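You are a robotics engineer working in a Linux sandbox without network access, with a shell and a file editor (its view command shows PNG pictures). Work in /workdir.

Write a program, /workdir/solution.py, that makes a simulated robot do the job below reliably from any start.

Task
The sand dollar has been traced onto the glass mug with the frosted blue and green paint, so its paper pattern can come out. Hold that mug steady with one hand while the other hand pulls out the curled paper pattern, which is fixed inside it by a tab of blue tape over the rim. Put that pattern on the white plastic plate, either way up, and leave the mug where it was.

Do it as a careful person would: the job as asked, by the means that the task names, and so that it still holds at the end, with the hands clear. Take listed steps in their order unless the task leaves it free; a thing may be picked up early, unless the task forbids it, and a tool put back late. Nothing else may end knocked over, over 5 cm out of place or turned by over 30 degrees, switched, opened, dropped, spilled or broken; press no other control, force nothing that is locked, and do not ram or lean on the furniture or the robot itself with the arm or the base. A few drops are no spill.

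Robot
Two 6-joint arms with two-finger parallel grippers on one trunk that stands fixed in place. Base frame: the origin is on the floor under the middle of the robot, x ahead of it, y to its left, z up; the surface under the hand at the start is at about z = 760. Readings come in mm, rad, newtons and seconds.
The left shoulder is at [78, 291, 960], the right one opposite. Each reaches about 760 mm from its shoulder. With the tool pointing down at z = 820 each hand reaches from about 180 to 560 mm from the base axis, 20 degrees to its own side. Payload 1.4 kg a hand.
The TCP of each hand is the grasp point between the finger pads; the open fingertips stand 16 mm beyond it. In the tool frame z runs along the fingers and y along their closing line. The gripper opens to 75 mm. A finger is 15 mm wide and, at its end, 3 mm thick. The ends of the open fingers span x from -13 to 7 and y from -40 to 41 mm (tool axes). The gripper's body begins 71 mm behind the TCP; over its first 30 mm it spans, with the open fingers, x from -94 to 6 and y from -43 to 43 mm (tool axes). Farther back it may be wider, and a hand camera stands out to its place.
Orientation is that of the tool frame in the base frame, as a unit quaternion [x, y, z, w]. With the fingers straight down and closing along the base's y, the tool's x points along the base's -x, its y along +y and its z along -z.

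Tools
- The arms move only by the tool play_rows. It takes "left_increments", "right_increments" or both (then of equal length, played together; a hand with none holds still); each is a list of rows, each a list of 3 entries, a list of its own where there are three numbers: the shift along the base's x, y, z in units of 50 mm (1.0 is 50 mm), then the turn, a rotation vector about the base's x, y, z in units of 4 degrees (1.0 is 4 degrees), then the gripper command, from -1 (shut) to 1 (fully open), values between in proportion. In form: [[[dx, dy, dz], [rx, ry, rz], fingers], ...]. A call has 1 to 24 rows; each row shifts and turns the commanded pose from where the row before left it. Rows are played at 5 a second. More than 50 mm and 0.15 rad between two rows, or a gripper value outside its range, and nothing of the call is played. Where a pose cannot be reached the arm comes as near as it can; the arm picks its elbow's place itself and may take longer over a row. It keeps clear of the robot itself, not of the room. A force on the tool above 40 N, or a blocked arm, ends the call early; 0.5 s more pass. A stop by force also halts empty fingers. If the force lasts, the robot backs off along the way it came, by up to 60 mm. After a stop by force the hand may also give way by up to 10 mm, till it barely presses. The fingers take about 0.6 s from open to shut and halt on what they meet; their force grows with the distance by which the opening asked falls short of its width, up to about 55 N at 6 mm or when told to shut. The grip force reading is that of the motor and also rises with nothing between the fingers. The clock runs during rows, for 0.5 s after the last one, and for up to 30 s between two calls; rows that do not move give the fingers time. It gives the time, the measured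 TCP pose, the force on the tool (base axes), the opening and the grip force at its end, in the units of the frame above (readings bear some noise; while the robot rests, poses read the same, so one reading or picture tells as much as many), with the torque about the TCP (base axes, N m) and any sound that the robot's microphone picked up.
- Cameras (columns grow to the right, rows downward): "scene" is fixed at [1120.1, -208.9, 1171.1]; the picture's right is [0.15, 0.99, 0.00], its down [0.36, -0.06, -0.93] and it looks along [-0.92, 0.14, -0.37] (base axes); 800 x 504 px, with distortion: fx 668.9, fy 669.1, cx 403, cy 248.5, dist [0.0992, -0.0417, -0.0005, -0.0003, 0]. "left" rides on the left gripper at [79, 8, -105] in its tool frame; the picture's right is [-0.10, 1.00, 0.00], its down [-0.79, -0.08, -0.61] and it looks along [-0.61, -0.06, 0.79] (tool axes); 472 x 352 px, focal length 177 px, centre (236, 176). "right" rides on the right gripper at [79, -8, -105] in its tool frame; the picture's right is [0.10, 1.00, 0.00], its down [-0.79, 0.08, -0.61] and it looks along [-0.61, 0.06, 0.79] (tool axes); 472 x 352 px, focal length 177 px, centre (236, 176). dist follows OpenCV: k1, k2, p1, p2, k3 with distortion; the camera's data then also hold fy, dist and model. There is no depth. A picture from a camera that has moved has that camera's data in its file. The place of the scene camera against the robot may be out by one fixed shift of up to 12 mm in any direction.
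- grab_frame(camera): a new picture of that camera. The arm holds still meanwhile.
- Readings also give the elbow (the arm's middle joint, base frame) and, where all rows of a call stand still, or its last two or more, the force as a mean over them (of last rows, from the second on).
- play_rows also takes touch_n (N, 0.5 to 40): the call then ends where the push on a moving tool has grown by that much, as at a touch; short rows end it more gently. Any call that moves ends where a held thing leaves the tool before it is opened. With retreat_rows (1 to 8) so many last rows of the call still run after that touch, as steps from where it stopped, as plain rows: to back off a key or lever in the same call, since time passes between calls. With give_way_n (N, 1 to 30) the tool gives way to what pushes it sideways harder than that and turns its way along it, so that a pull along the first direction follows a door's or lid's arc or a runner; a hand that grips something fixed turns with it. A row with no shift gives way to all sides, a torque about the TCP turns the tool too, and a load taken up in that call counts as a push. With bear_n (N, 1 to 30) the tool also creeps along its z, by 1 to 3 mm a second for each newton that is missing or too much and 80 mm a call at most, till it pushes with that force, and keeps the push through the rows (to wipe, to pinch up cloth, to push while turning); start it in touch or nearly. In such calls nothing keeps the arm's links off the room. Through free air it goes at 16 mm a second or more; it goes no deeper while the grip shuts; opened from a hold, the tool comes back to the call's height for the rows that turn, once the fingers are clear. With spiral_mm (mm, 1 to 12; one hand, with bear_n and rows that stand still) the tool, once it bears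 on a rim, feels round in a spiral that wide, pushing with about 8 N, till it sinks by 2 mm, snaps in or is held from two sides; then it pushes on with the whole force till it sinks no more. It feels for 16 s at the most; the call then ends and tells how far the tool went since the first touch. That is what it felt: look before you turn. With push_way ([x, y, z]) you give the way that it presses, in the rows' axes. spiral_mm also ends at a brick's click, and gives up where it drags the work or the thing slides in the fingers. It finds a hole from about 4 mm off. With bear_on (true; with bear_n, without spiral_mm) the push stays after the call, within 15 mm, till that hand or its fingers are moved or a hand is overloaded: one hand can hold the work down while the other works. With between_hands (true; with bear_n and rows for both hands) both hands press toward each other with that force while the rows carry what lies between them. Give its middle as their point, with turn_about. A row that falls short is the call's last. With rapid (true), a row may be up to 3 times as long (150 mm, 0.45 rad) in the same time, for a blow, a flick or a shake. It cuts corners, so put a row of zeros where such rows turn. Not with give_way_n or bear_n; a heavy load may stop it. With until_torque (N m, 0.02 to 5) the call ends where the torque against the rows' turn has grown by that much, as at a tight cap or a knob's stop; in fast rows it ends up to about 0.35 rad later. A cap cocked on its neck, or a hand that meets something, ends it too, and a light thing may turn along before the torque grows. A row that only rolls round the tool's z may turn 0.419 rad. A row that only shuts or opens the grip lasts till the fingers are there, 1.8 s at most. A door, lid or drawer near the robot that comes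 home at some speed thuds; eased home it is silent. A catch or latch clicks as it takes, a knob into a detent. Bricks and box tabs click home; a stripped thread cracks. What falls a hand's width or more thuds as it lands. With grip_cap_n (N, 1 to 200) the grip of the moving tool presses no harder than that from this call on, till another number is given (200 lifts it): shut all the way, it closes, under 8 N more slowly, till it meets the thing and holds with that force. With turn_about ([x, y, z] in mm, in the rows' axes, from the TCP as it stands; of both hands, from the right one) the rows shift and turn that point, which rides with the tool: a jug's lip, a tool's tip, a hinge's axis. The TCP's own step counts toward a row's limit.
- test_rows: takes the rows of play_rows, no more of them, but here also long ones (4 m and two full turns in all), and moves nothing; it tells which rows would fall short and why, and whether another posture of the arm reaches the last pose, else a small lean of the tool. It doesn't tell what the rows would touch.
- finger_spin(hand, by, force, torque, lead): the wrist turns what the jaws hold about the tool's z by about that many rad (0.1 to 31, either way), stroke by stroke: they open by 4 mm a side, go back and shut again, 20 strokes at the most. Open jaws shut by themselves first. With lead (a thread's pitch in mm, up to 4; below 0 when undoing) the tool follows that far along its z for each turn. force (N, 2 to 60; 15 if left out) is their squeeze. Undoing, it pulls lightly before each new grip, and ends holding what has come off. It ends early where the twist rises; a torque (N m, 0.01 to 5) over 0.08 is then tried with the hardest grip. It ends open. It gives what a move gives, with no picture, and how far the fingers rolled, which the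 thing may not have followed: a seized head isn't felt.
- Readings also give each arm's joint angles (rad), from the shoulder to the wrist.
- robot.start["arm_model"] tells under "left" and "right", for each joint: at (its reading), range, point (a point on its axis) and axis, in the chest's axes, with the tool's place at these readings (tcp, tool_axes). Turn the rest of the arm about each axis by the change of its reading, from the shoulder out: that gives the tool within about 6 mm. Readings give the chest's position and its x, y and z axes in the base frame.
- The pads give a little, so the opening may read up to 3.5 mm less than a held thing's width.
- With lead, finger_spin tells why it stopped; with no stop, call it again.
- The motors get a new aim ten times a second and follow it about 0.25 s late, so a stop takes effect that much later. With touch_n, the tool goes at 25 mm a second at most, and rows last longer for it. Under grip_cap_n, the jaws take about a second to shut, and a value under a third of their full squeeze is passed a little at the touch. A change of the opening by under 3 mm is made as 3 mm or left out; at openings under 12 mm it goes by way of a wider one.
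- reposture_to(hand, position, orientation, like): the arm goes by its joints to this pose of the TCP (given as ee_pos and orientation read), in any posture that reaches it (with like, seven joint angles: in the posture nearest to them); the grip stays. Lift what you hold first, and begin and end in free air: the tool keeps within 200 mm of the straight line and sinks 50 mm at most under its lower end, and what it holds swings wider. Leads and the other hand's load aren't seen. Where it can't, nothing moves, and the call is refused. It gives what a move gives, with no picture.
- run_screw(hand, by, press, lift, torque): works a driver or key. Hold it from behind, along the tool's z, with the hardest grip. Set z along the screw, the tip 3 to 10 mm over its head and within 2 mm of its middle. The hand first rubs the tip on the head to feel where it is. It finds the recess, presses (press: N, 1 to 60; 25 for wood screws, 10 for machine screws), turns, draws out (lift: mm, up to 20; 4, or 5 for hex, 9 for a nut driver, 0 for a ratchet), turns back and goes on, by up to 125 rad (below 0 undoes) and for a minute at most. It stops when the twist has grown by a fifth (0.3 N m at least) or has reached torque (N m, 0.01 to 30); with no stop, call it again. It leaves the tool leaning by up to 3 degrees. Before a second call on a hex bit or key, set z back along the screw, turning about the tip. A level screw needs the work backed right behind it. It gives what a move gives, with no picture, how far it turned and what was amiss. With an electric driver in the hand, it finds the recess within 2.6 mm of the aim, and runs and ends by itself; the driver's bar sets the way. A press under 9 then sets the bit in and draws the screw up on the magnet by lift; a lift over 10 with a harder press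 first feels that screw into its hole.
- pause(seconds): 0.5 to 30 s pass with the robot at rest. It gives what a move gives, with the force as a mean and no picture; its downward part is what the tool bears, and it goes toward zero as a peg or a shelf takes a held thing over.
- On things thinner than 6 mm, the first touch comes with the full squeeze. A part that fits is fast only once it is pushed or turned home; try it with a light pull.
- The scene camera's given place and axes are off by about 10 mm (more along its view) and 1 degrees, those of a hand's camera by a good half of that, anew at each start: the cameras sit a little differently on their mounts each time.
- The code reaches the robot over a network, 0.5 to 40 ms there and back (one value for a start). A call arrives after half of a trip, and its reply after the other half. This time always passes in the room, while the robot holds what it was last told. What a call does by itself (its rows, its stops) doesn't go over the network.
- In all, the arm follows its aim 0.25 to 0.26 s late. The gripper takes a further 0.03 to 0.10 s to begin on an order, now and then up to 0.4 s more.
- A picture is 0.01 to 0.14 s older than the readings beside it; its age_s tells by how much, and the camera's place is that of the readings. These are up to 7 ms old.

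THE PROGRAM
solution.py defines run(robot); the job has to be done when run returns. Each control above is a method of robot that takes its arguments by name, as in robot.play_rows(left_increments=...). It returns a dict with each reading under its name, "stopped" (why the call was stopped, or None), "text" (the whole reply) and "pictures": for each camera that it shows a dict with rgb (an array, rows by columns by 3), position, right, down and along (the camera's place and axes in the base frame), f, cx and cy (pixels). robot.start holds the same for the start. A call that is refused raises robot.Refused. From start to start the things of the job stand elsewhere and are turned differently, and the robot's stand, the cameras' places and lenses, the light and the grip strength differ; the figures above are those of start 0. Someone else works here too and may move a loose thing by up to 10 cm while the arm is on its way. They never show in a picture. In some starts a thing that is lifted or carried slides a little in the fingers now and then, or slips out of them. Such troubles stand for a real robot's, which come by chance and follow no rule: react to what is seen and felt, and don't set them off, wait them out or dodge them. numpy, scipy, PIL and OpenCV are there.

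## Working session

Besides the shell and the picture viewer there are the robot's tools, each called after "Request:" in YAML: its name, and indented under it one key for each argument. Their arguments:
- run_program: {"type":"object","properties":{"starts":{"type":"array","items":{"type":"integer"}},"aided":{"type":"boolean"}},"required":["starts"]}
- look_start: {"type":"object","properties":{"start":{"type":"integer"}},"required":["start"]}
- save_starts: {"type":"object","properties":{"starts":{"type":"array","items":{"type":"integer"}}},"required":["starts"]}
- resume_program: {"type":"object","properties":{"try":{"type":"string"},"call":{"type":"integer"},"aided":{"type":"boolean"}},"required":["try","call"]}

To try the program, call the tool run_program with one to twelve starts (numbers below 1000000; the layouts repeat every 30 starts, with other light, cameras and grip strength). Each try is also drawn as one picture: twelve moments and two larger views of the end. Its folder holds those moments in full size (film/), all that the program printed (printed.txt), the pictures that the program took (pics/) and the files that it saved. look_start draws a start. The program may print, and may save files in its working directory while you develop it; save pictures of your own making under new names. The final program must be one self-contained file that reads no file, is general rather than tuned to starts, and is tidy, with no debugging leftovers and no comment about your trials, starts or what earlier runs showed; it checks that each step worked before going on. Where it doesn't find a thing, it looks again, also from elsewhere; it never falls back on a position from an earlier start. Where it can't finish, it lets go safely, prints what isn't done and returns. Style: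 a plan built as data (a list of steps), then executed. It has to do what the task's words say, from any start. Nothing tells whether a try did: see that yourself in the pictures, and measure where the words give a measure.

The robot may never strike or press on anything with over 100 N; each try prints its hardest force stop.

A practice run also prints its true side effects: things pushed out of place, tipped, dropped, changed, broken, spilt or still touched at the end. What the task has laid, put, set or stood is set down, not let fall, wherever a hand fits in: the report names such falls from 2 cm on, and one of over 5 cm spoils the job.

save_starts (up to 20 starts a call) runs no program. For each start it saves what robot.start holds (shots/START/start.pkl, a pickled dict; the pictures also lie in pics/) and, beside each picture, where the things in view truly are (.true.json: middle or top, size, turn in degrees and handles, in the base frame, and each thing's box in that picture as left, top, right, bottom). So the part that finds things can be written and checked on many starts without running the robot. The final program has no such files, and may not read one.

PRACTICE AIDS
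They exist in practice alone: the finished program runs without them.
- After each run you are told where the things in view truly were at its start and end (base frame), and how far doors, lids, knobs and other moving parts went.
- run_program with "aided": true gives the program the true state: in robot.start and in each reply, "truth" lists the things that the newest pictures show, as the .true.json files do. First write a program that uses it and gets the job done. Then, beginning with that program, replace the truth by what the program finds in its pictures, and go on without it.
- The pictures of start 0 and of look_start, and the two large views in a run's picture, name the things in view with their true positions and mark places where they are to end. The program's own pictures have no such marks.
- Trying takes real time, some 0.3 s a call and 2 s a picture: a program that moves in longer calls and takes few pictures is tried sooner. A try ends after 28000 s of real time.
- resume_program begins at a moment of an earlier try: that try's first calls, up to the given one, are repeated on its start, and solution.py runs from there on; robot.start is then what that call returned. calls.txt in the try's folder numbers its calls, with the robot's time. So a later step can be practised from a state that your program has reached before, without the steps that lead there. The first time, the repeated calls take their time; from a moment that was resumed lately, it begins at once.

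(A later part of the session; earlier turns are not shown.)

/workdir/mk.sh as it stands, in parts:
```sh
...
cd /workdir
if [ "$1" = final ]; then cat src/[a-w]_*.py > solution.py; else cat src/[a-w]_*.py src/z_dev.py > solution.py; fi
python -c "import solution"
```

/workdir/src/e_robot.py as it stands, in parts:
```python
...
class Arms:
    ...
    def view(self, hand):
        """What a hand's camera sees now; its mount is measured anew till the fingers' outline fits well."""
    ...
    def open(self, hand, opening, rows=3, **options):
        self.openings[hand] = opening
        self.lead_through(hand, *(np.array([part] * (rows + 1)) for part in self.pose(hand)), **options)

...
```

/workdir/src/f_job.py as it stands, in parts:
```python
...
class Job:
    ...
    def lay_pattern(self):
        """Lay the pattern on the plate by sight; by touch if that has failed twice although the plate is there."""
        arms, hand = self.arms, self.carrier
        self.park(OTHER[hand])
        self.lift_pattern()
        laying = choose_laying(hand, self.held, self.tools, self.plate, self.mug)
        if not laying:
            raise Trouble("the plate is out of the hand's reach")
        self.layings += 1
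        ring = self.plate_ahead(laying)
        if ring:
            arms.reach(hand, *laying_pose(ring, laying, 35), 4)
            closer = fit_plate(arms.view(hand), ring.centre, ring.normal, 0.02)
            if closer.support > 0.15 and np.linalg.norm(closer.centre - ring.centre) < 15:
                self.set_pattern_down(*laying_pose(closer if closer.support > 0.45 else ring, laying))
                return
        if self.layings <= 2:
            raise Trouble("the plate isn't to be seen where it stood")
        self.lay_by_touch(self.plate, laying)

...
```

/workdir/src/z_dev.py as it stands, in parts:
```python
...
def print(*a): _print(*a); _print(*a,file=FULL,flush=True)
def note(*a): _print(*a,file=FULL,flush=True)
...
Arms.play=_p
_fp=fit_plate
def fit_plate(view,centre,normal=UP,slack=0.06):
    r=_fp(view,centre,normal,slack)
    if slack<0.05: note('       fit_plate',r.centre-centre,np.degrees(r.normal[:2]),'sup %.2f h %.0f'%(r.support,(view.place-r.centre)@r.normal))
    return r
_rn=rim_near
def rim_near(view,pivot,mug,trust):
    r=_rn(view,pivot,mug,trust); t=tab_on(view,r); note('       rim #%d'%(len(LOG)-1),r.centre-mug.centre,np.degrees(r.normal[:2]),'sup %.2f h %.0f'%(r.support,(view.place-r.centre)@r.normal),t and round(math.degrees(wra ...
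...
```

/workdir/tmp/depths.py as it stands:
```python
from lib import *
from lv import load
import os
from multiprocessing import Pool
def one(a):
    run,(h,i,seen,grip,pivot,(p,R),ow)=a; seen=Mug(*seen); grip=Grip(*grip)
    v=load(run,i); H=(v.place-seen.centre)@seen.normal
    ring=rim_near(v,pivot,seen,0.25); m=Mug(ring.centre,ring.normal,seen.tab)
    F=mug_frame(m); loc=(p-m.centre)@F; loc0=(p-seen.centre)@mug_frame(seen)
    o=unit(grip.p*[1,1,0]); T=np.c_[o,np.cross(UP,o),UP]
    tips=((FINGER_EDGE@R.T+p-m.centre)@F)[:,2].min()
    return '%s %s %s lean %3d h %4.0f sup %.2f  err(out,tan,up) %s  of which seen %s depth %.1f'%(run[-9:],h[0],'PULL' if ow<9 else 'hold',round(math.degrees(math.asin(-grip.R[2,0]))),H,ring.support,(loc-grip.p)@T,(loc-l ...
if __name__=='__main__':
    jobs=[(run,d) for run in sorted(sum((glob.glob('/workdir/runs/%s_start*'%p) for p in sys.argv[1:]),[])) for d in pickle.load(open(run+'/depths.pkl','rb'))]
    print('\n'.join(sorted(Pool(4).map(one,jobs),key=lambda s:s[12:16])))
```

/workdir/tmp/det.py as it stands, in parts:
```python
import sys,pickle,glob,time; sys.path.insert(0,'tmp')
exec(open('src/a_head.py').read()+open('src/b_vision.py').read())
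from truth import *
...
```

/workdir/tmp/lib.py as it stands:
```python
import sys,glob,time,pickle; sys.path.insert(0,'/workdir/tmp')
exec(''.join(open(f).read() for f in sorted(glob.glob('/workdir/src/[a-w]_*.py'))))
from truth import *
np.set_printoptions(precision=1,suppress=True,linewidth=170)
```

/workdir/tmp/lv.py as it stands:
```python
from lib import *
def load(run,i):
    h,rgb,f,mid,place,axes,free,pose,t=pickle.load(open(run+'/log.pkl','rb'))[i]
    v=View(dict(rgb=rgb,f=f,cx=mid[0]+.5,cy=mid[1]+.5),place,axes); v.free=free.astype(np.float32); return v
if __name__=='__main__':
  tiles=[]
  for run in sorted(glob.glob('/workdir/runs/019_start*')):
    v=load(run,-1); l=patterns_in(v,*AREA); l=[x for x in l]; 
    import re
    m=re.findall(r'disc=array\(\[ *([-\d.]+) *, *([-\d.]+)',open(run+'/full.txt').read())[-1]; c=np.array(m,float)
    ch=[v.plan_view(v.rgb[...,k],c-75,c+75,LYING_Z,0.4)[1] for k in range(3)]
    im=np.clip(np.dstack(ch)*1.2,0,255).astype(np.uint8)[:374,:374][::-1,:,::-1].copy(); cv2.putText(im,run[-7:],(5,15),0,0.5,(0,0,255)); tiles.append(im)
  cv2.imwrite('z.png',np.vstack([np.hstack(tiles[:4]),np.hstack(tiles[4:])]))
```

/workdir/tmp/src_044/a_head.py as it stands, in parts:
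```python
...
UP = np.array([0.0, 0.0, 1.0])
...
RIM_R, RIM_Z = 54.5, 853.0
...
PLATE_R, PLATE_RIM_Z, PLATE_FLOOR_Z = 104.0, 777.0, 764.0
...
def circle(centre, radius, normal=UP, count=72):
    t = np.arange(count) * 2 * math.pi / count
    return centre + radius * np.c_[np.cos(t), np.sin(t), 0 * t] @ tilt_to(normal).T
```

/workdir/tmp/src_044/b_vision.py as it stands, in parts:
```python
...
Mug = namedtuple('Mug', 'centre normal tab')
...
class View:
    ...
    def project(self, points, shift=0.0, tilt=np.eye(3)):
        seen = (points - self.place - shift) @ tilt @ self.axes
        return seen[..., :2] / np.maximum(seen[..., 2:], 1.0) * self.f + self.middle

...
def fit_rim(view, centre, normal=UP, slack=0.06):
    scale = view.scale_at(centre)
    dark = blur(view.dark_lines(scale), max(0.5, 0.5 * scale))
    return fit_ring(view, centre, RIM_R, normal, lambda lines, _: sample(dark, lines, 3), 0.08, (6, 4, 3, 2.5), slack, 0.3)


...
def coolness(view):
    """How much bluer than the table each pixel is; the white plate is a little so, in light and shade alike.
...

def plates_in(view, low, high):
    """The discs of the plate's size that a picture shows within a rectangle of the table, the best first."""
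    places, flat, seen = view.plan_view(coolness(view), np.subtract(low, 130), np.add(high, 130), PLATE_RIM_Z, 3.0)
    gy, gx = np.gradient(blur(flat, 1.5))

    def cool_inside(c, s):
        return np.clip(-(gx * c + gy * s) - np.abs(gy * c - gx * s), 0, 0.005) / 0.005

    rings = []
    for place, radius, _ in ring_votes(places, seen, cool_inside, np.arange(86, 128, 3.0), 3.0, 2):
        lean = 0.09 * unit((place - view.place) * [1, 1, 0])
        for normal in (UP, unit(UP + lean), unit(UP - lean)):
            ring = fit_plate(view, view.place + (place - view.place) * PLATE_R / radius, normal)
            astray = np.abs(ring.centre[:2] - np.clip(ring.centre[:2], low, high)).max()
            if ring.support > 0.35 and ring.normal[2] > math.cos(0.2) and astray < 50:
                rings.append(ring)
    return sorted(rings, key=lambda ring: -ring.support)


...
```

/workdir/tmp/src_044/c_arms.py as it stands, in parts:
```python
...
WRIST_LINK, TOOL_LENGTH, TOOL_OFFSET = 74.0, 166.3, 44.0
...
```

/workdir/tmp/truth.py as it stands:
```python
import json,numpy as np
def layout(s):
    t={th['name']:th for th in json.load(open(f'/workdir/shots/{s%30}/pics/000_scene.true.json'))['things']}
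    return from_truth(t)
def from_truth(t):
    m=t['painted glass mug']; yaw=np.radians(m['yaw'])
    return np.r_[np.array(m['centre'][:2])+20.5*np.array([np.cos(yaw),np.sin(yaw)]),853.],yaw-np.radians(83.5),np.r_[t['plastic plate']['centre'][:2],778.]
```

```bash
cd /workdir && cat > tmp/pv.py <<'EOF'
from lib import *
from lv import load
run='/workdir/runs/055_start7075'
tiles=[]
for a,b in ((34,35),(40,41),(46,47)):
    va,vb=load(run,a),load(run,b)
    rs=plates_in(va,np.array([360,-350]),np.array([580,-130])); print([(r.centre,np.degrees(r.normal[:2]),round(r.support,2)) for r in rs])
    r=rs[0]; c=fit_plate(vb,r.centre,r.normal,0.02); print('  ',[(r.centre,np.degrees(r.normal[:2]),round(r.support,2)) for r in plates_in(vb,np.array([360,-350]),np.array([580,-130]))])
    row=[]
    for v,rings in ((va,[r]),(vb,[r,c])):
        im=v.rgb[...,::-1].astype(np.uint8).copy()
        for ring,col in zip(rings,((0,0,255),(0,200,0))):
            for u in v.project(circle(ring.centre,PLATE_R,ring.normal)): cv2.circle(im,tuple(int(round(x)) for x in u),1,col,-1)
        row.append(im)
    row.append(cv2.cvtColor(np.clip((coolness(vb)+0.05)/0.13*255,0,255).astype(np.uint8),cv2.COLOR_GRAY2BGR))
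    tiles.append(np.hstack(row))
cv2.imwrite('z.png',np.vstack(tiles))
EOF
python tmp/pv.py
```

```text
[(array([ 432. , -209.8,  778.3]), array([-4. ,  4.1]), 0.98), (array([ 431.9, -209.8,  778.3]), array([-4. ,  4.1]), 0.97), (array([ 431.9, -209.8,  778.3]), array([-4. ,  4.1]), 0.97), (array([ 431.9, -209.8,  778.3]), array([-4. ,  4.1]), 0.97), (array([ 431.9, -209.8,  778.4]), array([-3.9,  4.1]), 0.97), (array([ 432. , -209.8,  778.4]), array([-3.9,  4.1]), 0.97)]
   [(array([ 431.6, -203.6,  772.5]), array([-3.9,  3.1]), 0.43), (array([ 429.8, -202.4,  773.3]), array([-3.7,  3.8]), 0.42), (array([ 429.8, -202.4,  773.3]), array([-3.8,  3.8]), 0.42), (array([ 429.9, -202.5,  773.2]), array([-3.8,  3.7]), 0.42)]
[(array([ 430.5, -209.5,  775.9]), array([-3.7,  4.2]), 0.99), (array([ 430.5, -209.5,  775.9]), array([-3.7,  4.2]), 0.99), (array([ 430.5, -209.4,  775.9]), array([-3.7,  4.3]), 0.98), (array([ 430.5, -209.4,  775.9]), array([-3.7,  4.3]), 0.98), (array([ 430.5, -209.4,  775.9]), array([-3.7,  4.3]), 0.98), (array([ 430.6, -209.5,  776. ]), array([-3.6,  4.2]), 0.97)]
   []
[(array([ 430.5, -209.3,  775.7]), array([-3.7,  4.2]), 1.0), (array([ 430.5, -209.3,  775.7]), array([-3.7,  4.2]), 1.0), (array([ 430.5, -209.3,  775.7]), array([-3.7,  4.2]), 1.0), (array([ 430.5, -209.3,  775.8]), array([-3.6,  4.2]), 1.0), (array([ 430.5, -209.3,  775.8]), array([-3.7,  4.2]), 1.0), (array([ 430.6, -209.3,  775.9]), array([-3.5,  4.2]), 0.95)]
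   [(array([ 428.8, -201.4,  773.9]), array([-3.7,  4.2]), 0.44), (array([ 428.8, -201.4,  773.9]), array([-3.6,  4.2]), 0.44), (array([ 428.9, -201.4,  773.8]), array([-3.7,  4.2]), 0.43), (array([ 448.4, -218.4,  751. ]), array([-11.3,   0.7]), 0.38), (array([ 451. , -220.3,  750.2]), array([-11.2,  -0.6]), 0.37)]
```

View /workdir/z.png

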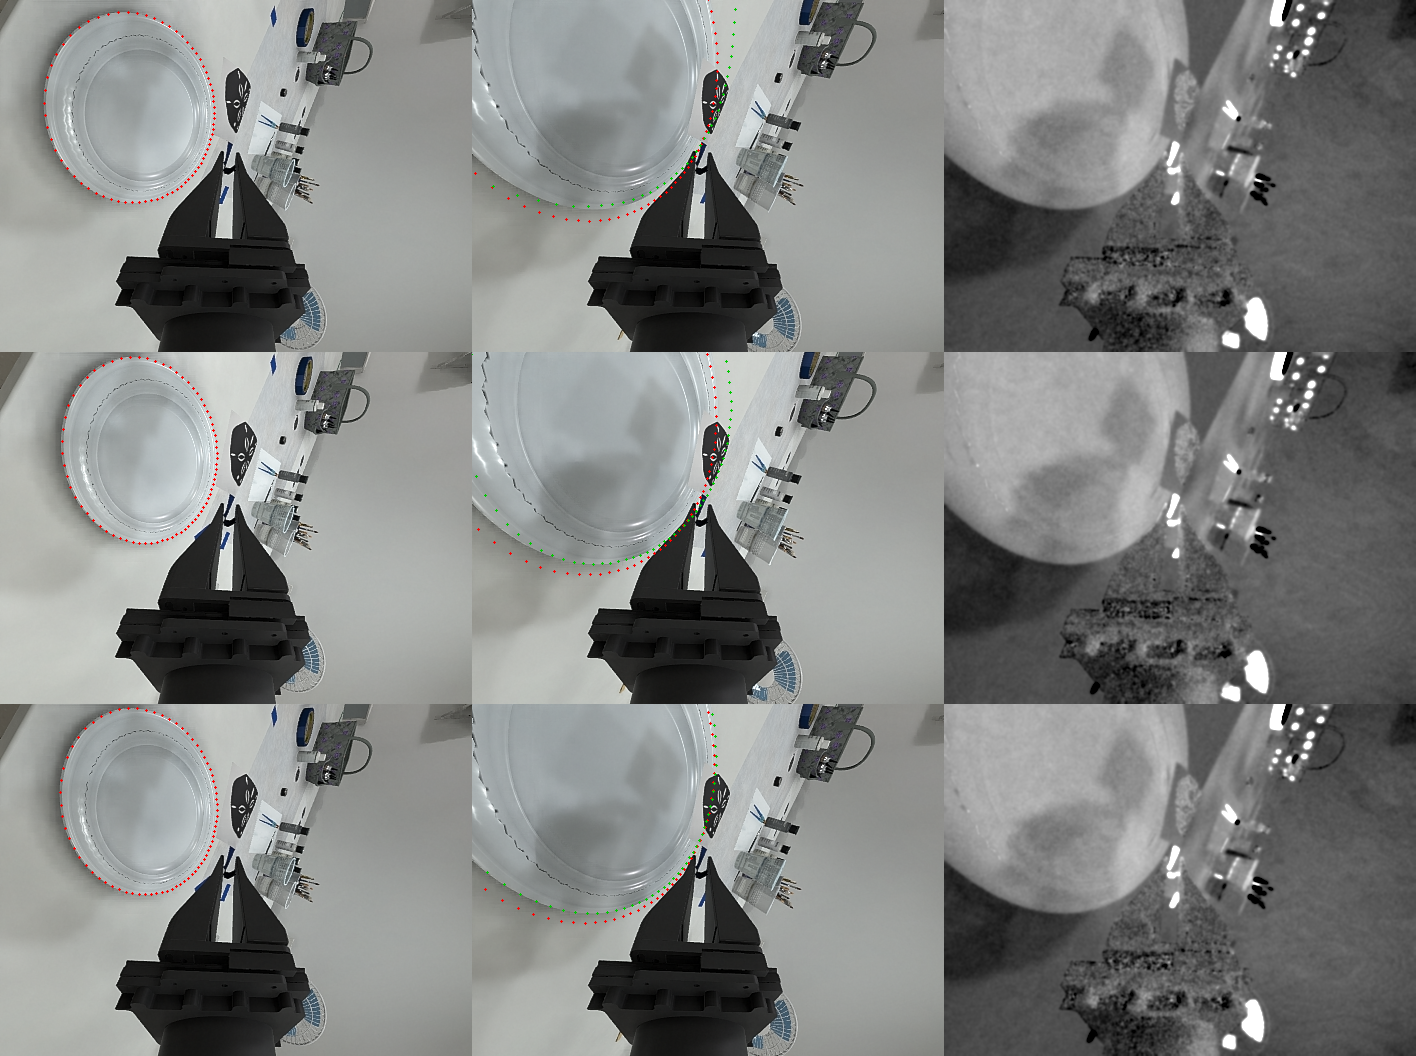

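```bash
cd /workdir && cat > tmp/pn.py <<'EOF'
from lib import *
from lv import load
import re
from multiprocessing import Pool
def plate_near(view, ring):
    fits = [fit_plate(view, centre, ring.normal, 0.02) for centre in [ring.centre, *circle(ring.centre, 8, count=4)]]
    return max((fit for fit in fits if np.linalg.norm(fit.centre - ring.centre) < 18), key=lambda fit: fit.support, default=None)
def one(run):
    L=pickle.load(open(run+'/log.pkl','rb')); txt=open(run+'/full.txt').read(); out=[]
    for m in re.finditer(r't(\d+) move (\w+) \[ *([-\d.]+) +([-\d.]+)[^\n]*\n +fit_plate',txt):
        t=int(m.group(1)); j=min(range(len(L)),key=lambda j:abs(L[j][-1]-t)); p=np.array([m.group(3),m.group(4)],float)
        rs=plates_in(load(run,j-1),p-150,p+150)
        if not rs: continue
        r=rs[0]; v=load(run,j); a=fit_plate(v,r.centre,r.normal,0.02); t0=time.time(); b=plate_near(v,r)
        out.append('%-14s %.2f old %s %.2f new %s %.2f  %.1fs'%(run.split('/')[-1],r.support,a.centre-r.centre,a.support,b and b.centre-r.centre,b.support if b else 0,time.time()-t0))
    return out
runs=sorted(sum((glob.glob('/workdir/runs/%s_start*'%p) for p in sys.argv[1:]),[]))
print('\n'.join(sum(Pool(4).map(one,runs,1),[])))
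EOF
python tmp/pn.py 032 042 044 045 055
```

```text
044_start3003  0.73 old [-7.2  3.4 -4.2] 0.57 new [-7.2  3.4 -4.2] 0.57  1.9s
044_start4137  0.80 old [ 3.4 -1.   0.1] 0.47 new [ 3.8 -0.8 -0.4] 0.50  2.0s
044_start5247  0.84 old [ 3.6 -2.1 -0.2] 0.53 new [ 5.1 -1.3  0.1] 0.57  1.9s
044_start6007  0.90 old [-0.5  0.8 -2.8] 0.71 new [-0.5  0.8 -2.8] 0.71  1.6s
044_start6013  0.68 old [-6.6  9.7 -0.2] 0.24 new [ -8.7   5.7 -11. ] 0.31  2.2s
044_start6025  0.80 old [-1.8  1.4 -4. ] 0.56 new [-1.8  1.4 -4. ] 0.56  1.9s
044_start6030  0.70 old [-3.9  1.3 -5.1] 0.44 new [-3.9  1.3 -5.1] 0.44  1.6s
044_start6038  0.64 old [ 4.9 -1.2 -1.1] 0.41 new [ 4.9 -1.2 -1.1] 0.41  1.6s
044_start6044  0.72 old [-0.9  4.2 -1.7] 0.72 new [-0.9  4.2 -1.7] 0.72  1.4s
044_start6049  0.68 old [-5.8  4.1 -4.5] 0.68 new [-5.8  4.1 -4.5] 0.68  1.9s
044_start6053  0.70 old [ 4.8 -8.8  1.8] 0.65 new [ 4.7 -8.8  1.8] 0.66  2.2s
044_start6058  0.72 old [3.6 4.6 0.5] 0.37 new [3.6 4.6 0.5] 0.37  2.3s
045_start7022  0.94 old [ 9.  -1.2  1.7] 0.69 new [ 9.  -1.2  1.7] 0.69  1.6s
045_start7023  0.90 old [ 0.7  0.3 -1.4] 0.58 new [ 0.7  0.3 -1.4] 0.58  1.8s
045_start7027  0.86 old [-1.1  0.5 -2.3] 0.66 new [-1.1  0.5 -2.3] 0.66  1.6s
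045_start7030  0.55 old [ 1.5  0.1 -5.7] 0.48 new [ 1.5  0.1 -5.7] 0.48  2.0s
045_start7032  0.99 old [ 0.7  0.  -1.4] 0.72 new [ 0.7  0.  -1.4] 0.72  1.7s
045_start7035  0.60 old [ 1.7 -2.3 -2. ] 0.33 new [ 1.7 -2.3 -2. ] 0.33  1.9s
045_start7037  0.75 old [-0.8 -0.3 -3.4] 0.50 new [-1.2  0.1 -3.2] 0.51  1.7s
045_start7040  0.65 old [-1.3  2.2 -1.8] 0.28 new [-1.2  2.  -1.9] 0.29  1.8s
045_start7041  0.72 old [-4.7  2.4 -2.3] 0.78 new [-4.7  2.4 -2.3] 0.78  1.4s
045_start7045  0.82 old [-2.7  2.  -3. ] 0.67 new [-2.7  2.1 -3. ] 0.68  1.7s
045_start7047  0.87 old [ 2.6 -2.4 -0.8] 0.46 new [ 4.2 -1.6 -0.6] 0.47  2.0s
055_start7033  0.61 old [-6.  -1.8 -6.2] 0.38 new [-3.2  3.6 -4.9] 0.40  1.8s
055_start7050  0.75 old [-8.2  0.6 -8.4] 0.46 new [-8.2  0.6 -8.4] 0.46  1.9s
055_start7051  0.99 old [ 7.7 -1.8  2.1] 0.64 new [ 7.7 -1.8  2.1] 0.64  2.0s
055_start7053  0.88 old [ 1.5  0.6 -1.2] 0.49 new [ 1.5  0.6 -1.2] 0.49  2.0s
055_start7057  0.77 old [ 1.  -0.  -1.9] 0.53 new [ 1.  -0.  -1.9] 0.53  1.7s
055_start7060  0.57 old [ 1.1  1.4 -1.8] 0.59 new [ 1.1  1.4 -1.8] 0.59  1.7s
055_start7060  0.74 old [ 3.  -1.5 -0.5] 0.72 new [ 3.  -1.5 -0.5] 0.72  1.4s
055_start7063  0.67 old [-2.9  4.7 -5.2] 0.48 new [-3.1  4.5 -5.4] 0.49  1.8s
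055_start7065  0.62 old [ 1.2 -0.5 -1.1] 0.34 new [ 1.2 -0.5 -1.1] 0.34  1.7s
055_start7075  0.98 old [-31.   19.9  13.2] 0.10 new [-1.9  7.3 -5.1] 0.42  2.6s
055_start7075  0.99 old [-26.4   5.7  -9.6] 0.15 new [ 7.7 -1.2 -6.3] 0.35  1.1s
055_start7075  1.00 old [-1.9  8.  -1.8] 0.44 new [-1.9  8.  -1.8] 0.44  0.8s
055_start7083  0.82 old [ 1.3  0.4 -1.4] 0.54 new [ 1.3  0.4 -1.4] 0.54  1.6s
055_start7093  0.67 old [-3.6  3.5 -5.1] 0.54 new [-3.6  3.5 -5.1] 0.54  1.6s
055_start7105  0.89 old [-2.4  8.9 -4.3] 0.48 new [-1.6  8.7 -4.5] 0.51  1.0s
```

```bash
cd /workdir && python - <<'EOF'
p='src/b_vision.py'; s=open(p).read()
s=s.replace('''def plates_in(view, low, high):''','''def plate_near(view, ring):
    """The plate's rim that fits best near where it's expected, or None."""
    fits = [fit_plate(view, centre, ring.normal, 0.02) for centre in (ring.centre, *circle(ring.centre, 8, count=4))]
    fits = [fit for fit in fits if fit.support > 0.15 and np.linalg.norm(fit.centre - ring.centre) < 18]
    return max(fits, key=lambda fit: fit.support, default=None)


def plates_in(view, low, high):''')
open(p,'w').write(s)
p='src/f_job.py'; s=open(p).read()
s=s.replace('''            closer = fit_plate(arms.view(hand), ring.centre, ring.normal, 0.02)
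            if closer.support > 0.15 and np.linalg.norm(closer.centre - ring.centre) < 15:
''','''            closer = plate_near(arms.view(hand), ring)
            if closer:
''')
open(p,'w').write(s)
p='src/z_dev.py'; s=open(p).read()
a=s.index('_fp=fit_plate'); b=s.index('_rn=rim_near')
s=s[:a]+'''_fp=plate_near
def plate_near(view,ring):
    r=_fp(view,ring); note('       fit_plate',r and (r.centre-ring.centre,np.degrees(r.normal[:2]),'sup %.2f h %.0f'%(r.support,(view.place-r.centre)@r.normal))); return r
'''+s[b:]
open(p,'w').write(s)
EOF
./mk.sh
```

```text
(no output)
```

Request:
run_program:
  starts: [8023,8035,8013,8020,8017,8010,8011,8025,8022,8026,8033,8037]

```text
start 8023: the program ran to its end; ended at 129 s after 71 calls; force stops 0; side effects: none; picture: runs/068_start8023/film.png
truly, at the start (base frame, mm): painted glass mug middle [451.0, 105.0, 807.0], turned -64.0 degrees; taped pattern middle [431.0, 56.0, 822.0], turned -64.0 degrees; plastic plate middle [545.0, -208.0, 769.0], turned -93.0 degrees; blank glass mug middle [713.0, 681.0, 807.0], turned 70.0 degrees
truly, at the end (base frame, mm): painted glass mug middle [451.0, 107.0, 807.0], turned -65.0 degrees; taped pattern middle [545.0, -193.0, 774.0], turned -84.0 degrees; plastic plate middle [545.0, -208.0, 769.0], turned -93.0 degrees
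roles left 11.1 (355, 54) (119, 38) -52.0 
Done.

start 8035: the program ran to its end; ended at 117 s after 65 calls; force stops 0; side effects: none; picture: runs/068_start8035/film.png
truly, at the start (base frame, mm): painted glass mug middle [520.0, 215.0, 807.0], turned -75.0 degrees; taped pattern middle [490.0, 170.0, 822.0], turned -75.0 degrees; plastic plate middle [428.0, -200.0, 769.0], turned -59.0 degrees; blank glass mug middle [663.0, 681.0, 807.0], turned 70.0 degrees
truly, at the end (base frame, mm): painted glass mug middle [525.0, 211.0, 807.0], turned -74.0 degrees; taped pattern middle [424.0, -195.0, 774.0], turned -69.0 degrees; plastic plate middle [428.0, -200.0, 769.0], turned -59.0 degrees; stirring stick middle [620.0, -500.0, 761.0], turned -84.0 degrees
truly, parts that move: grey bottle flip lid turns from 0 (shut) to 150 (open) degrees: -0 at the start, -0 to -0 on the way, -0 at the end
roles left 17.1 (355, 54) (126, 62) -52.0 
Done.

start 8013: the program ran to its end; ended at 107 s after 61 calls; force stops 0; side effects: none; picture: runs/068_start8013/film.png
truly, at the start (base frame, mm): painted glass mug middle [414.0, 130.0, 807.0], turned -35.0 degrees; taped pattern middle [420.0, 77.0, 822.0], turned -35.0 degrees; plastic plate middle [460.0, -245.0, 769.0], turned -54.0 degrees
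truly, at the end (base frame, mm): painted glass mug middle [421.0, 129.0, 807.0], turned -32.0 degrees; taped pattern middle [465.0, -247.0, 774.0], turned -5.0 degrees; plastic plate middle [461.0, -245.0, 769.0], turned -54.0 degrees; stirring stick middle [620.0, -500.0, 761.0], turned -84.0 degrees
truly, parts that move: grey bottle flip lid turns from 0 (shut) to 150 (open) degrees: -0 at the start, -0 to -0 on the way, -0 at the end
roles right 9.6 (354, 42) (142, 58) 0.0 
Done.

start 8020: the program ran to its end; ended at 125 s after 71 calls; force stops 0; side effects: none; picture: runs/068_start8020/film.png
truly, at the start (base frame, mm): painted glass mug middle [452.0, 266.0, 807.0], turned 48.0 degrees; taped pattern middle [506.0, 265.0, 822.0], turned 48.0 degrees; plastic plate middle [476.0, -61.0, 769.0], turned -162.0 degrees; masking tape roll middle [741.0, 309.0, 772.0], turned -65.0 degrees
truly, at the end (base frame, mm): painted glass mug middle [454.0, 268.0, 807.0], turned 51.0 degrees; taped pattern middle [464.0, -52.0, 774.0], turned -65.0 degrees; plastic plate middle [478.0, -61.0, 769.0], turned -162.0 degrees; stirring stick middle [620.0, -500.0, 761.0], turned -84.0 degrees
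roles left 11.0 (354, 18) (181, 66) 0.0 
Done.

start 8017: the program ran to its end; ended at 110 s after 64 calls; force stops 0; side effects: none; picture: runs/068_start8017/film.png
truly, at the start (base frame, mm): painted glass mug middle [416.0, 249.0, 807.0], turned 151.0 degrees; taped pattern middle [404.0, 301.0, 822.0], turned 151.0 degrees; plastic plate middle [355.0, -153.0, 769.0], turned 24.0 degrees; masking tape roll middle [691.0, 359.0, 772.0], turned -65.0 degrees; primer cap middle [758.0, 321.0, 841.0], turned -6.0 degrees
truly, at the end (base frame, mm): painted glass mug middle [417.0, 250.0, 807.0], turned 149.0 degrees; taped pattern middle [346.0, -140.0, 774.0], turned -172.0 degrees; plastic plate middle [355.0, -153.0, 769.0], turned 24.0 degrees; stirring stick middle [570.0, -450.0, 761.0], turned -84.0 degrees; mixing cup middle [620.0, -335.0, 780.0], turned -90.0 degrees
roles left 7.7 (6, 18) (213, 58) 0.0 
Done.

start 8010: the program ran to its end; ended at 126 s after 66 calls; force stops 0; side effects: none; picture: runs/068_start8010/film.png
truly, at the start (base frame, mm): painted glass mug middle [465.0, 138.0, 807.0], turned -123.0 degrees; taped pattern middle [412.0, 130.0, 822.0], turned -123.0 degrees; plastic plate middle [413.0, -216.0, 769.0], turned -47.0 degrees; mixing cup middle [670.0, -385.0, 780.0], turned -90.0 degrees
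truly, at the end (base frame, mm): painted glass mug middle [466.0, 140.0, 807.0], turned -126.0 degrees; taped pattern middle [406.0, -212.0, 769.0], turned 47.0 degrees; plastic plate middle [413.0, -216.0, 769.0], turned -47.0 degrees; stirring stick middle [620.0, -500.0, 761.0], turned -84.0 degrees
truly, parts that move: grey bottle flip lid turns from 0 (shut) to 150 (open) degrees: -0 at the start, -0 to -0 on the way, -0 at the end
roles left 6.4 (5, 6) (180, 42) 0.0 
Done.

start 8011: the program ran to its end; ended at 109 s after 61 calls; force stops 0; side effects: none; picture: runs/068_start8011/film.png
truly, at the start (base frame, mm): painted glass mug middle [472.0, 133.0, 807.0], turned -12.0 degrees; taped pattern middle [499.0, 87.0, 822.0], turned -12.0 degrees; plastic plate middle [432.0, -132.0, 769.0], turned -140.0 degrees
truly, at the end (base frame, mm): painted glass mug middle [478.0, 135.0, 807.0], turned -8.0 degrees; taped pattern middle [436.0, -128.0, 774.0], turned 10.0 degrees; plastic plate middle [435.0, -132.0, 769.0], turned -141.0 degrees; stirring stick middle [620.0, -500.0, 761.0], turned -84.0 degrees
roles right 8.7 (354, 42) (157, 58) 0.0 
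Done.

start 8025: the program ran to its end; ended at 117 s after 64 calls; force stops 0; side effects: none; picture: runs/068_start8025/film.png
truly, at the start (base frame, mm): painted glass mug middle [493.0, 142.0, 807.0], turned -98.0 degrees; taped pattern middle [448.0, 112.0, 822.0], turned -98.0 degrees; plastic plate middle [520.0, -273.0, 769.0], turned 51.0 degrees
truly, at the end (base frame, mm): painted glass mug middle [491.0, 142.0, 807.0], turned -97.0 degrees; taped pattern middle [510.0, -271.0, 769.0], turned 137.0 degrees; plastic plate middle [520.0, -273.0, 769.0], turned 51.0 degrees
truly, parts that move: grey bottle flip lid turns from 0 (shut) to 150 (open) degrees: -0 at the start, -0 to -0 on the way, -0 at the end
roles right 6.2 (6, 42) (191, 34) 0.0 
Done.

start 8022: the program ran to its end; ended at 215 s after 107 calls; force stops 0; side effects: none; picture: runs/068_start8022/film.png
truly, at the start (base frame, mm): painted glass mug middle [533.0, -181.0, 807.0], turned -154.0 degrees; taped pattern middle [484.0, -160.0, 822.0], turned -154.0 degrees; plastic plate middle [461.0, -407.0, 769.0], turned 98.0 degrees
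truly, at the end (base frame, mm): painted glass mug middle [526.0, -183.0, 807.0], turned -156.0 degrees; taped pattern middle [450.0, -416.0, 769.0], turned 67.0 degrees; plastic plate middle [461.0, -407.0, 769.0], turned 98.0 degrees
roles right 6.5 (355, -12) (203, 54) 0.0 fetched
Done.

start 8026: the program ran to its end; ended at 118 s after 65 calls; force stops 0; side effects: none; picture: runs/068_start8026/film.png
truly, at the start (base frame, mm): painted glass mug middle [443.0, 95.0, 807.0], turned -146.0 degrees; taped pattern middle [391.0, 109.0, 822.0], turned -146.0 degrees; plastic plate middle [387.0, -164.0, 769.0], turned 24.0 degrees
truly, at the end (base frame, mm): painted glass mug middle [441.0, 97.0, 807.0], turned -144.0 degrees; taped pattern middle [376.0, -160.0, 774.0], turned -126.0 degrees; plastic plate middle [388.0, -165.0, 769.0], turned 24.0 degrees; stirring stick middle [570.0, -500.0, 761.0], turned -84.0 degrees; mixing cup middle [620.0, -385.0, 780.0], turned -90.0 degrees
truly, parts that move: grey bottle flip lid turns from 0 (shut) to 150 (open) degrees: -0 at the start, -0 to -0 on the way, -0 at the end
roles left 7.0 (5, 0) (179, 34) 0.0 
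Done.

start 8033: the program ran to its end; ended at 127 s after 65 calls; force stops 0; side effects: none; picture: runs/068_start8033/film.png
truly, at the start (base frame, mm): painted glass mug middle [442.0, -2.0, 807.0], turned -176.0 degrees; taped pattern middle [404.0, 36.0, 822.0], turned -176.0 degrees; plastic plate middle [403.0, -192.0, 769.0], turned 178.0 degrees
truly, at the end (base frame, mm): painted glass mug middle [447.0, 0.0, 807.0], turned 179.0 degrees; taped pattern middle [386.0, -184.0, 769.0], turned 53.0 degrees; plastic plate middle [403.0, -192.0, 769.0], turned 178.0 degrees; stirring stick middle [620.0, -450.0, 761.0], turned -84.0 degrees
roles left 7.3 (5, 12) (195, 46) 0.0 
Done.

start 8037: the program ran to its end; ended at 201 s after 115 calls; force stops 0; side effects: none; picture: runs/068_start8037/film.png
truly, at the start (base frame, mm): painted glass mug middle [506.0, 240.0, 807.0], turned -128.0 degrees; taped pattern middle [452.0, 237.0, 822.0], turned -128.0 degrees; plastic plate middle [455.0, -120.0, 769.0], turned -16.0 degrees
truly, at the end (base frame, mm): painted glass mug middle [504.0, 242.0, 807.0], turned -121.0 degrees; taped pattern middle [452.0, -127.0, 769.0], turned 114.0 degrees; plastic plate middle [455.0, -120.0, 769.0], turned -16.0 degrees; stirring stick middle [620.0, -500.0, 761.0], turned -84.0 degrees
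truly, parts that move: grey bottle flip lid turns from 0 (shut) to 150 (open) degrees: -0 at the start, -0 to -0 on the way, -0 at the end
roles left 8.5 (5, 0) (171, 62) 0.0 
Couldn't pull the pattern out: the mug has been turned.
roles left 8.3 (5, 12) (189, 66) 0.0 fetched
Done.
```

```bash
cd /workdir && python tmp/shuts.py 068; python tmp/depths.py 068; python tmp/drag.py 068; grep -n "" runs/068_start8037/full.txt | sed -n 1,75p | cut -c1-170
```

```text
out  -5.1 dz  0.8 holder -0.6 yaw  0.4 w  9.7 F 29.1 pop 0 Fz  -3.6 rise 13 w 9.2 l068_start8026
out  -4.8 dz  0.3 holder  0.6 yaw -0.1 w 10.5 F  6.5 pop 0 Fz  -3.2 rise 17 w 10.5 l068_start8037
out  -4.6 dz  1.3 holder  0.7 yaw -0.1 w 11.0 F  6.2 pop 0 Fz  -2.1 rise 16 w 10.8 l068_start8033
out  -4.1 dz  0.8 holder  0.9 yaw -0.2 w  9.6 F 20.4 pop 0 Fz  -3.2 rise 13 w 9.6 r068_start8025
out  -3.9 dz  0.2 holder  0.8 yaw -0.0 w 10.6 F 19.9 pop 1 Fz  -2.5 rise 17 w 10.2 l068_start8010
out  -3.8 dz  0.7 holder  0.2 yaw  0.0 w 10.5 F 21.4 pop 0 Fz  -3.1 rise 13 w 10.0 r068_start8013
out  -3.7 dz  0.5 holder  1.0 yaw  0.1 w 11.0 F  8.6 pop 0 Fz  -2.7 rise 16 w 10.3 r068_start8022
out  -3.5 dz  2.6 holder  0.4 yaw -0.0 w 10.7 F 20.7 pop 0 Fz  -3.5 rise 14 w 10.0 r068_start8011
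out  -3.4 dz  1.8 holder  0.2 yaw -0.2 w 10.8 F  8.2 pop 0 Fz  -3.1 rise 13 w 10.2 l068_start8020
out  -3.3 dz  0.3 holder -0.0 yaw  0.3 w 10.4 F  7.0 pop 0 Fz  -3.6 rise 16 w 10.1 l068_start8035
out  -2.7 dz  1.1 holder  0.3 yaw  0.6 w  9.6 F 20.9 pop 1 Fz  -3.9 rise 17 w 9.5 l068_start8023
out  -1.6 dz  0.1 holder  0.1 yaw  0.2 w 10.5 F 22.5 pop 1 Fz  -2.4 rise 16 w 10.0 l068_start8017
-3.705833299745976 0.9185289338414474
start8010 l PULL lean   6 h   90 sup 0.49  err(out,tan,up) [ 2.5  0.  -0.8]  of which seen [ 1.2 -0.2 -0.5] depth 13.7
start8011 r PULL lean  42 h   25 sup 0.28  err(out,tan,up) [ 0.8 -1.4 -3. ]  of which seen [ 0.2 -0.5 -0.9] depth 16.0
start8013 r PULL lean  42 h   26 sup 0.38  err(out,tan,up) [ 6.7 -5.4  4.8]  of which seen [ 5.7 -4.4  3.2] depth 7.9
start8017 l PULL lean  18 h   86 sup 0.55  err(out,tan,up) [-0.2 -0.8  1. ]  of which seen [ 1.1 -0.1 -0.6] depth 12.0
start8020 l PULL lean  18 h   70 sup 0.39  err(out,tan,up) [-2.2  1.9 -1.6]  of which seen [-1.3  2.6 -0.9] depth 14.6
start8022 r PULL lean -12 h  108 sup 0.39  err(out,tan,up) [ 2.1 -0.6 -0.6]  of which seen [ 0.6 -0.6 -0.4] depth 13.6
start8023 l PULL lean  54 h   -1 sup 0.38  err(out,tan,up) [-2.1  2.7  4.9]  of which seen [-0.3  2.9  4.6] depth 7.8
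start8025 r PULL lean  42 h   26 sup 0.49  err(out,tan,up) [4.6 2.  3.4]  of which seen [5.  2.5 1.8] depth 9.5
start8026 l PULL lean   0 h  108 sup 0.53  err(out,tan,up) [-2.2 -0.1 -0.3]  of which seen [-1.6  0.4 -0. ] depth 13.3
start8033 l PULL lean  12 h   83 sup 0.50  err(out,tan,up) [ 3.1  2.2 -1. ]  of which seen [ 2.6  3.3 -0.3] depth 14.0
start8035 l PULL lean  54 h   -7 sup 0.41  err(out,tan,up) [ 4.3 -2.9  0.1]  of which seen [ 4.5 -3.5 -0.2] depth 13.4
start8037 l PULL lean  12 h   92 sup 0.46  err(out,tan,up) [ 1.2  2.  -2.8]  of which seen [0.3 2.6 0.1] depth 15.8
start8010 r hold lean  42 h   17 sup 0.47  err(out,tan,up) [1.9 0.9 0.6]  of which seen [1.  0.3 0.4] depth 16.2
start8011 l hold lean  58 h  -13 sup 0.40  err(out,tan,up) [-2.  -6.5  3.3]  of which seen [-3.4 -5.6  3. ] depth 13.6
start8013 l hold lean  58 h  -18 sup 0.33  err(out,tan,up) [ 7.3 -0.4  0. ]  of which seen [ 7.4 -0.3  1.3] depth 17.4
start8017 r hold lean  58 h  -20 sup 0.40  err(out,tan,up) [-0.9 -1.5 -1.8]  of which seen [-1.1 -1.8 -2. ] depth 19.2
start8020 r hold lean  66 h  -33 sup 0.31  err(out,tan,up) [1.6 0.6 1.1]  of which seen [-0.4  1.3 -1.8] depth 15.8
start8022 r hold lean  10 h   79 sup 0.55  err(out,tan,up) [ 0.9  0.5 -0.7]  of which seen [ 0.3 -0.3 -0.5] depth 17.7
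start8022 l hold lean  54 h   -7 sup 0.38  err(out,tan,up) [-2.4 -1.8 -0.6]  of which seen [-2.1 -1.4 -1.7] depth 17.1
start8022 r hold lean  10 h   81 sup 0.62  err(out,tan,up) [ 0.3 -1.3  0.2]  of which seen [ 0.7 -0.5 -0.3] depth 16.7
start8023 r hold lean  38 h   31 sup 0.38  err(out,tan,up) [-1.6  0.3 -0.9]  of which seen [-0.2 -0.4 -0.4] depth 17.9
start8025 l hold lean  34 h   43 sup 0.39  err(out,tan,up) [-1.   0.8  0.2]  of which seen [-1.3 -0.3  0.7] depth 16.7
start8026 r hold lean  34 h   41 sup 0.39  err(out,tan,up) [ 0.4 -1.9 -0.6]  of which seen [ 1.8 -0.6 -0.1] depth 17.6
start8033 r hold lean  46 h   12 sup 0.36  err(out,tan,up) [-0.2  2.9  0.9]  of which seen [0.8 2.8 1.5] depth 16.0
start8035 r hold lean  62 h  -28 sup 0.28  err(out,tan,up) [ 0.8 -1.4  6. ]  of which seen [-0.6 -1.9  3.1] depth 11.2
start8037 r hold lean  62 h  -29 sup 0.12  err(out,tan,up) [0.5 0.9 4.4]  of which seen [0.6 0.6 1.4] depth 12.4
start8037 r hold lean  66 h  -41 sup 0.44  err(out,tan,up) [-6.3  0.9 -1.7]  of which seen [-6.4 -0.1 -3.2] depth 18.9
start8037 l hold lean   6 h  102 sup 0.68  err(out,tan,up) [ 0.2 -2.   0.4]  of which seen [ 1.3 -2.4 -0.2] depth 16.6
068_start8010  lay 0 l lean   6 pitch 33 z 808 tcp  -26  tab-tcp   -5  mid along  -14 across   -8 r  16
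068_start8011  lay 1 r lean  42 pitch 40 z 794 tcp  -14  tab-tcp   -3  mid along   -2 across   -5 r   5
068_start8013  lay 3 r lean  42 pitch 38 z 805 tcp  -23  tab-tcp    5  mid along   -2 across  -11 r  11
068_start8017  lay 7 l lean  18 pitch 27 z 803 tcp  -32  tab-tcp   -9  mid along  -23 across   -0 r  23
068_start8020  lay10 l lean  18 pitch 31 z 817 tcp  -42  tab-tcp    2  mid along  -22 across    6 r  22
068_start8022  lay12 r lean -12 pitch 28 z 798 tcp  -27  tab-tcp    1  mid along   -9 across  -18 r  21
068_start8023  lay13 l lean  54 pitch 32 z 827 tcp  -24  tab-tcp   -7  mid along  -16 across    3 r  17
068_start8025  lay15 r lean  42 pitch 32 z 801 tcp  -14  tab-tcp   -9  mid along  -13 across   -5 r  14
068_start8026  lay16 l lean   0 pitch 24 z 817 tcp  -37  tab-tcp   -2  mid along  -20 across   -5 r  21
068_start8033  lay23 l lean  12 pitch 51 z 804 tcp  -25  tab-tcp  -12  mid along  -22 across  -16 r  27
068_start8035  lay25 l lean  54 pitch 42 z 813 tcp  -27  tab-tcp    8  mid along   -9 across   -7 r  11
068_start8037  lay27 l lean  12 pitch 34 z 802 tcp  -14  tab-tcp  -13  mid along   -9 across   -9 r  13
1:t0 raise the hands
2:t0 find the plate
3:    t0 plate left None
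4:    t0 plate right [ 444.2 -128.3  777. ]
5:           t7 joints right 2 at [ 405.  -144.9  940.3] miss [-2.   0.3 -4.3]
6:    t7 plate right [ 452.6 -123.6  777. ]
7:t7 find the mug
8:    t7 mug left None
9:    t7 mug right None
10:           t15 joints left 2 at [ 383.6  153.7 1011.2] miss [-2.  -2.2 -1.4]
11:    t15 mug left (array([497.7, 224.5]), 148, True)
12:           t18 joints left 2 at [488.1 225.7 965.7] miss [0.  1.1 2. ]
13:    t18 mug left (array([495.4, 226.6]), 148, True)
14:t18 have the mug within reach of both hands
15:roles left 8.5 (5, 0) (171, 62) 0.0 
16:t18 hold the mug
17:           t23 joints left 2 at [ 302.2  462.6 1043.7] miss [ 1.5 -2.1 -1.2]
18:           t26 joints right 2 at [495.9 146.3 941.5] miss [-0.7  0.6  2.7]
19:       rim #9 [-5.7  1.2  7.4] [ 2.6 -2.5] sup 0.50 h 57 None
20:           t30 move right [505.9 158.6 914.6] miss [ 0.6 -0.4 -0.2] [-0.3 -0.3  0.2] q [ 77  80 133  -7  10   1] [-7.1, -7.5, 0.3]
21:       rim #10 [12.5  8.6 -4.8] [ 2.3 -0.2] sup 0.53 h 28 18
22:           t35 move right [528.4 182.2 887.1] miss [0.9 1.6 1.9] [ 0.4 -0.1 -0.2] q [ 78  99 106   2   7   0] [-7.6, -7.8, -0.1]
23:           t36 move right [543.4 201.  849.6] miss [-0.7 -0.4  0.6] [-0.  -0.2  0.1] q [ 79 116  88   4   7   0] [-12.0, -11.1, 0.9]
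24:           ease right [ 0.9  1.7 -2.4  2.1 -1.1 -1.3] [0.9 0.7 2.4] [-12.0, -11.1, 0.9] [-2.3, -1.9, -0.2]
25:    t40 shut right 7.1 26.4 [543.  201.6 852. ]
26:t40 pull the pattern out
27:           t42 joints left 2 at [444.7 250.9 948.3] miss [ 1.  -1.1  2.3]
28:       rim #13 [-0.  5. -6.] [3.5 0.1] sup 0.60 h 207 -20
29:Couldn't pull the pattern out: the mug has been turned.
30:t42 let go of the mug
31:           t49 move right [510.4 160.1 932.6] miss [-0.3  0.7 -5.3] [-0.4  0.3 -0.1] q [ 78  81 122   5   8   0] [4.7, 5.2, -0.2]
32:t49 raise the hands
33:t49 find the plate
34:           t52 joints right 2 at [ 397.5 -151.9 1011.2] miss [-0.8 -2.3 -1.4]
35:    t52 plate right [ 453.3 -126.9  777. ]
36:           t55 joints right 2 at [ 415.1 -142.6  944.6] miss [-0.9  1.   0. ]
37:    t55 plate right [ 452.5 -123.9  777. ]
38:t55 find the mug
39:           t60 joints left 2 at [ 436.4  238.6 1010.8] miss [ 0.1  0.5 -1.8]
40:    t60 mug left (array([503.4, 235.1]), 128, True)
41:           t63 joints left 2 at [492.3 234.9 965.1] miss [-1.5 -0.   1.4]
42:    t63 mug left (array([504.1, 237.6]), 128, True)
43:t63 have the mug within reach of both hands
44:roles left 8.3 (5, 12) (189, 66) 0.0 fetched
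45:t63 hold the mug
46:           t68 joints left 2 at [ 302.6  465.8 1044.1] miss [ 1.9  1.1 -0.8]
47:           t71 joints right 2 at [493.6 154.3 938.5] miss [-1.2 -0.1  0.5]
48:       rim #18 [-4.8  1.1  6.1] [ 2.8 -1.5] sup 0.53 h 43 -3
49:           t75 move right [508.  168.2 913.8] miss [ 0.4 -1.9 -2.2] [-0.3 -0.1  0.1] q [ 81  81 135 -16  -3   7] [-8.7, -8.0, 0.6]
50:           t77 move right [520.4 181.6 888.5] miss [1.1 3.3 2.7] [ 0.6 -0.5 -0. ] q [ 81  93 124 -17  -4   8] [-8.8, -10.0, 1.0]
51:           t77 move right [520.4 181.6 888.5] miss [ 0.2  0.6 -1. ] [0.1 0.1 0.1] q [ 81  93 124 -16  -3   7] [0.6, 2.3, -2.2]
52:           t79 move right [538.7 201.4 851.1] miss [-1.1  0.7  2.7] [ 0.1 -0.1  0.3] q [ 81 110 105 -15  -3   7] [-7.7, -8.8, 2.2]
53:           t79 move right [538.7 201.4 851.1] miss [ 0.3 -1.  -1.6] [ 0.   0.1 -0. ] q [ 81 111 105 -15  -3   8] [-6.8, -6.7, 1.8]
54:           ease right [-0.6  1.5 -2.3  1.8 -1.6  0.9] [0.5 1.6 3.1] [-6.8, -6.7, 1.8] [0.8, 1.1, -1.3]
55:    t83 shut right 7.8 39.3 [538.9 201.7 850.6]
56:t83 pull the pattern out
57:           t86 joints left 2 at [464.7 279.8 945.2] miss [ 0.1  0.4 -1.7]
58:       rim #22 [-13.5  -2.9  -5.2] [3.5 0.2] sup 0.75 h 180 5
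59:           t90 move left [451.9 273.4 916.1] miss [1.  0.6 0.7] [ 0.1 -0.1  0.2] q [ -5  53 139 114  14 -79] [0.3, 0.7, 3.1]
60:       rim #23 [ 1.6 -0.4 -0.5] [3.  0.1] sup 0.56 h 159 0
61:           t94 move left [451.8 273.1 886.3] miss [ 1.1 -0.  -0.1] [ 0.1  0.1 -0. ] q [ -5  54 149 102  14 -78] [0.7, 1.4, 0.8]
62:       rim #24 [2.2 0.  0.6] [1.8 0.6] sup 0.42 h 129 0
63:           t98 move left [452.4 273.5 852.8] miss [-0.9  1.5 -2.5] [-0.1  0.4  0.2] q [ -4  56 161  86  13 -77] [0.7, -0.9, 2.1]
64:           t99 move left [452.4 273.5 852.8] miss [-0.   0.5 -2.8] [ 0.1 -0.1 -0.1] q [ -5  56 161  85  14 -76] [4.3, -0.2, -0.5]
65:           ease left [-1.1 -1.2  1.  -0.5  0.7  0.4] [-0.3  0.6 -0.1] [4.3, -0.2, -0.5] [-3.2, 0.1, -0.9]
66:    t103 left [457.7 273.2 850.2] [0.6, -0.5, -0.8] 10.5 ['heard: pop']
67:    t103 shut left 10.5 6.5 [457.7 273.2 850.2]
68:           t104 move left [458.3 273.4 868.2] miss [-1.9  0.7 -0.6] [0.1 0.3 0.1] q [ -4  54 157  90  13 -76] [3.1, -0.7, -2.0]
69:           t105 move left [460.  272.  881.2] miss [-1.3 -1.1  0.2] [ 0.   0.6 -0.1] q [ -5  54 151  96  13 -77] [2.2, 1.0, -3.2]
70:           t106 move left [461.8 270.7 895.1] miss [ 0.4 -0.3  2.1] [-0.  -0.1 -0.3] q [ -5  53 147 101  13 -77] [-1.3, -0.3, -3.4]
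71:           t108 move left [464.  269.4 922.1] miss [ 0.3  0.6 -0.7] [ 0.2 -0.2 -0.3] q [ -5  52 138 110  13 -77] [-2.6, -0.5, -2.5]
72:           t110 move left [464.9 269.7 950.1] miss [-0.1 -0.   1.3] [ 0.  -0.1  0.4] q [ -5  52 126 122  13 -78] [-2.7, 0.8, -2.5]
73:    t112 shut left 9.9 20.7 [464.6 269.4 952.1]
74:           t113 joints left 2 at [464.3 269.3 970.1] miss [-0.2 -0.1 -0.1]
75:t113 let go of the mug
```

```bash
cd /workdir && cat > tmp/pv2.py <<'EOF'
from lib import *
from lv import load
run='/workdir/runs/068_start8037'
L=pickle.load(open(run+'/log.pkl','rb'))
def piv(i):
    p,R=L[i][7]; return p-(TOOL_LENGTH+WRIST_LINK)*R[:,2]*[1,1,0]
mug=Mug(np.array([495.4,226.6,853.]),UP,math.radians(148)); tiles=[]
for i,trust in ((9,0),(10,.25),(11,.25)):
    v=load(run,i); r=rim_near(v,piv(i),mug,trust); f=fit_rim(v,mug.centre,mug.normal,0.04); print(r.centre-mug.centre,r.support,'| local',f.centre-mug.centre,np.degrees(f.normal[:2]),f.support)
    im=cv2.resize(v.rgb[...,::-1].astype(np.uint8),None,fx=2,fy=2,interpolation=cv2.INTER_CUBIC); raw=im.copy()
    for ring,col in ((mug,(0,0,255)),(r,(0,200,0))):
        for u in v.project(circle(ring.centre,RIM_R,ring.normal)): cv2.circle(im,tuple(int(round(2*x+.5)) for x in u),1,col,-1)
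    tiles.append(np.vstack([raw[60:560,180:780],im[60:560,180:780]])); mug=Mug(r.centre,r.normal,mug.tab)
cv2.imwrite('z.png',np.hstack(tiles))
EOF
python tmp/pv2.py
```

```text
[-5.7  1.2  7.4] 0.5 | local [ 2.1 11.1 -3.5] [-5.8 -1.4] 0.3333333333333333
[12.5  8.6 -4.8] 0.5333333333333333 | local [ 4.8 -0.3 -2.5] [ 3.3 -0.2] 0.4666666666666667
[4.3 0.4 1.8] 0.6416666666666667 | local [0.2 3.4 1.9] [3.4 1. ] 0.575
```

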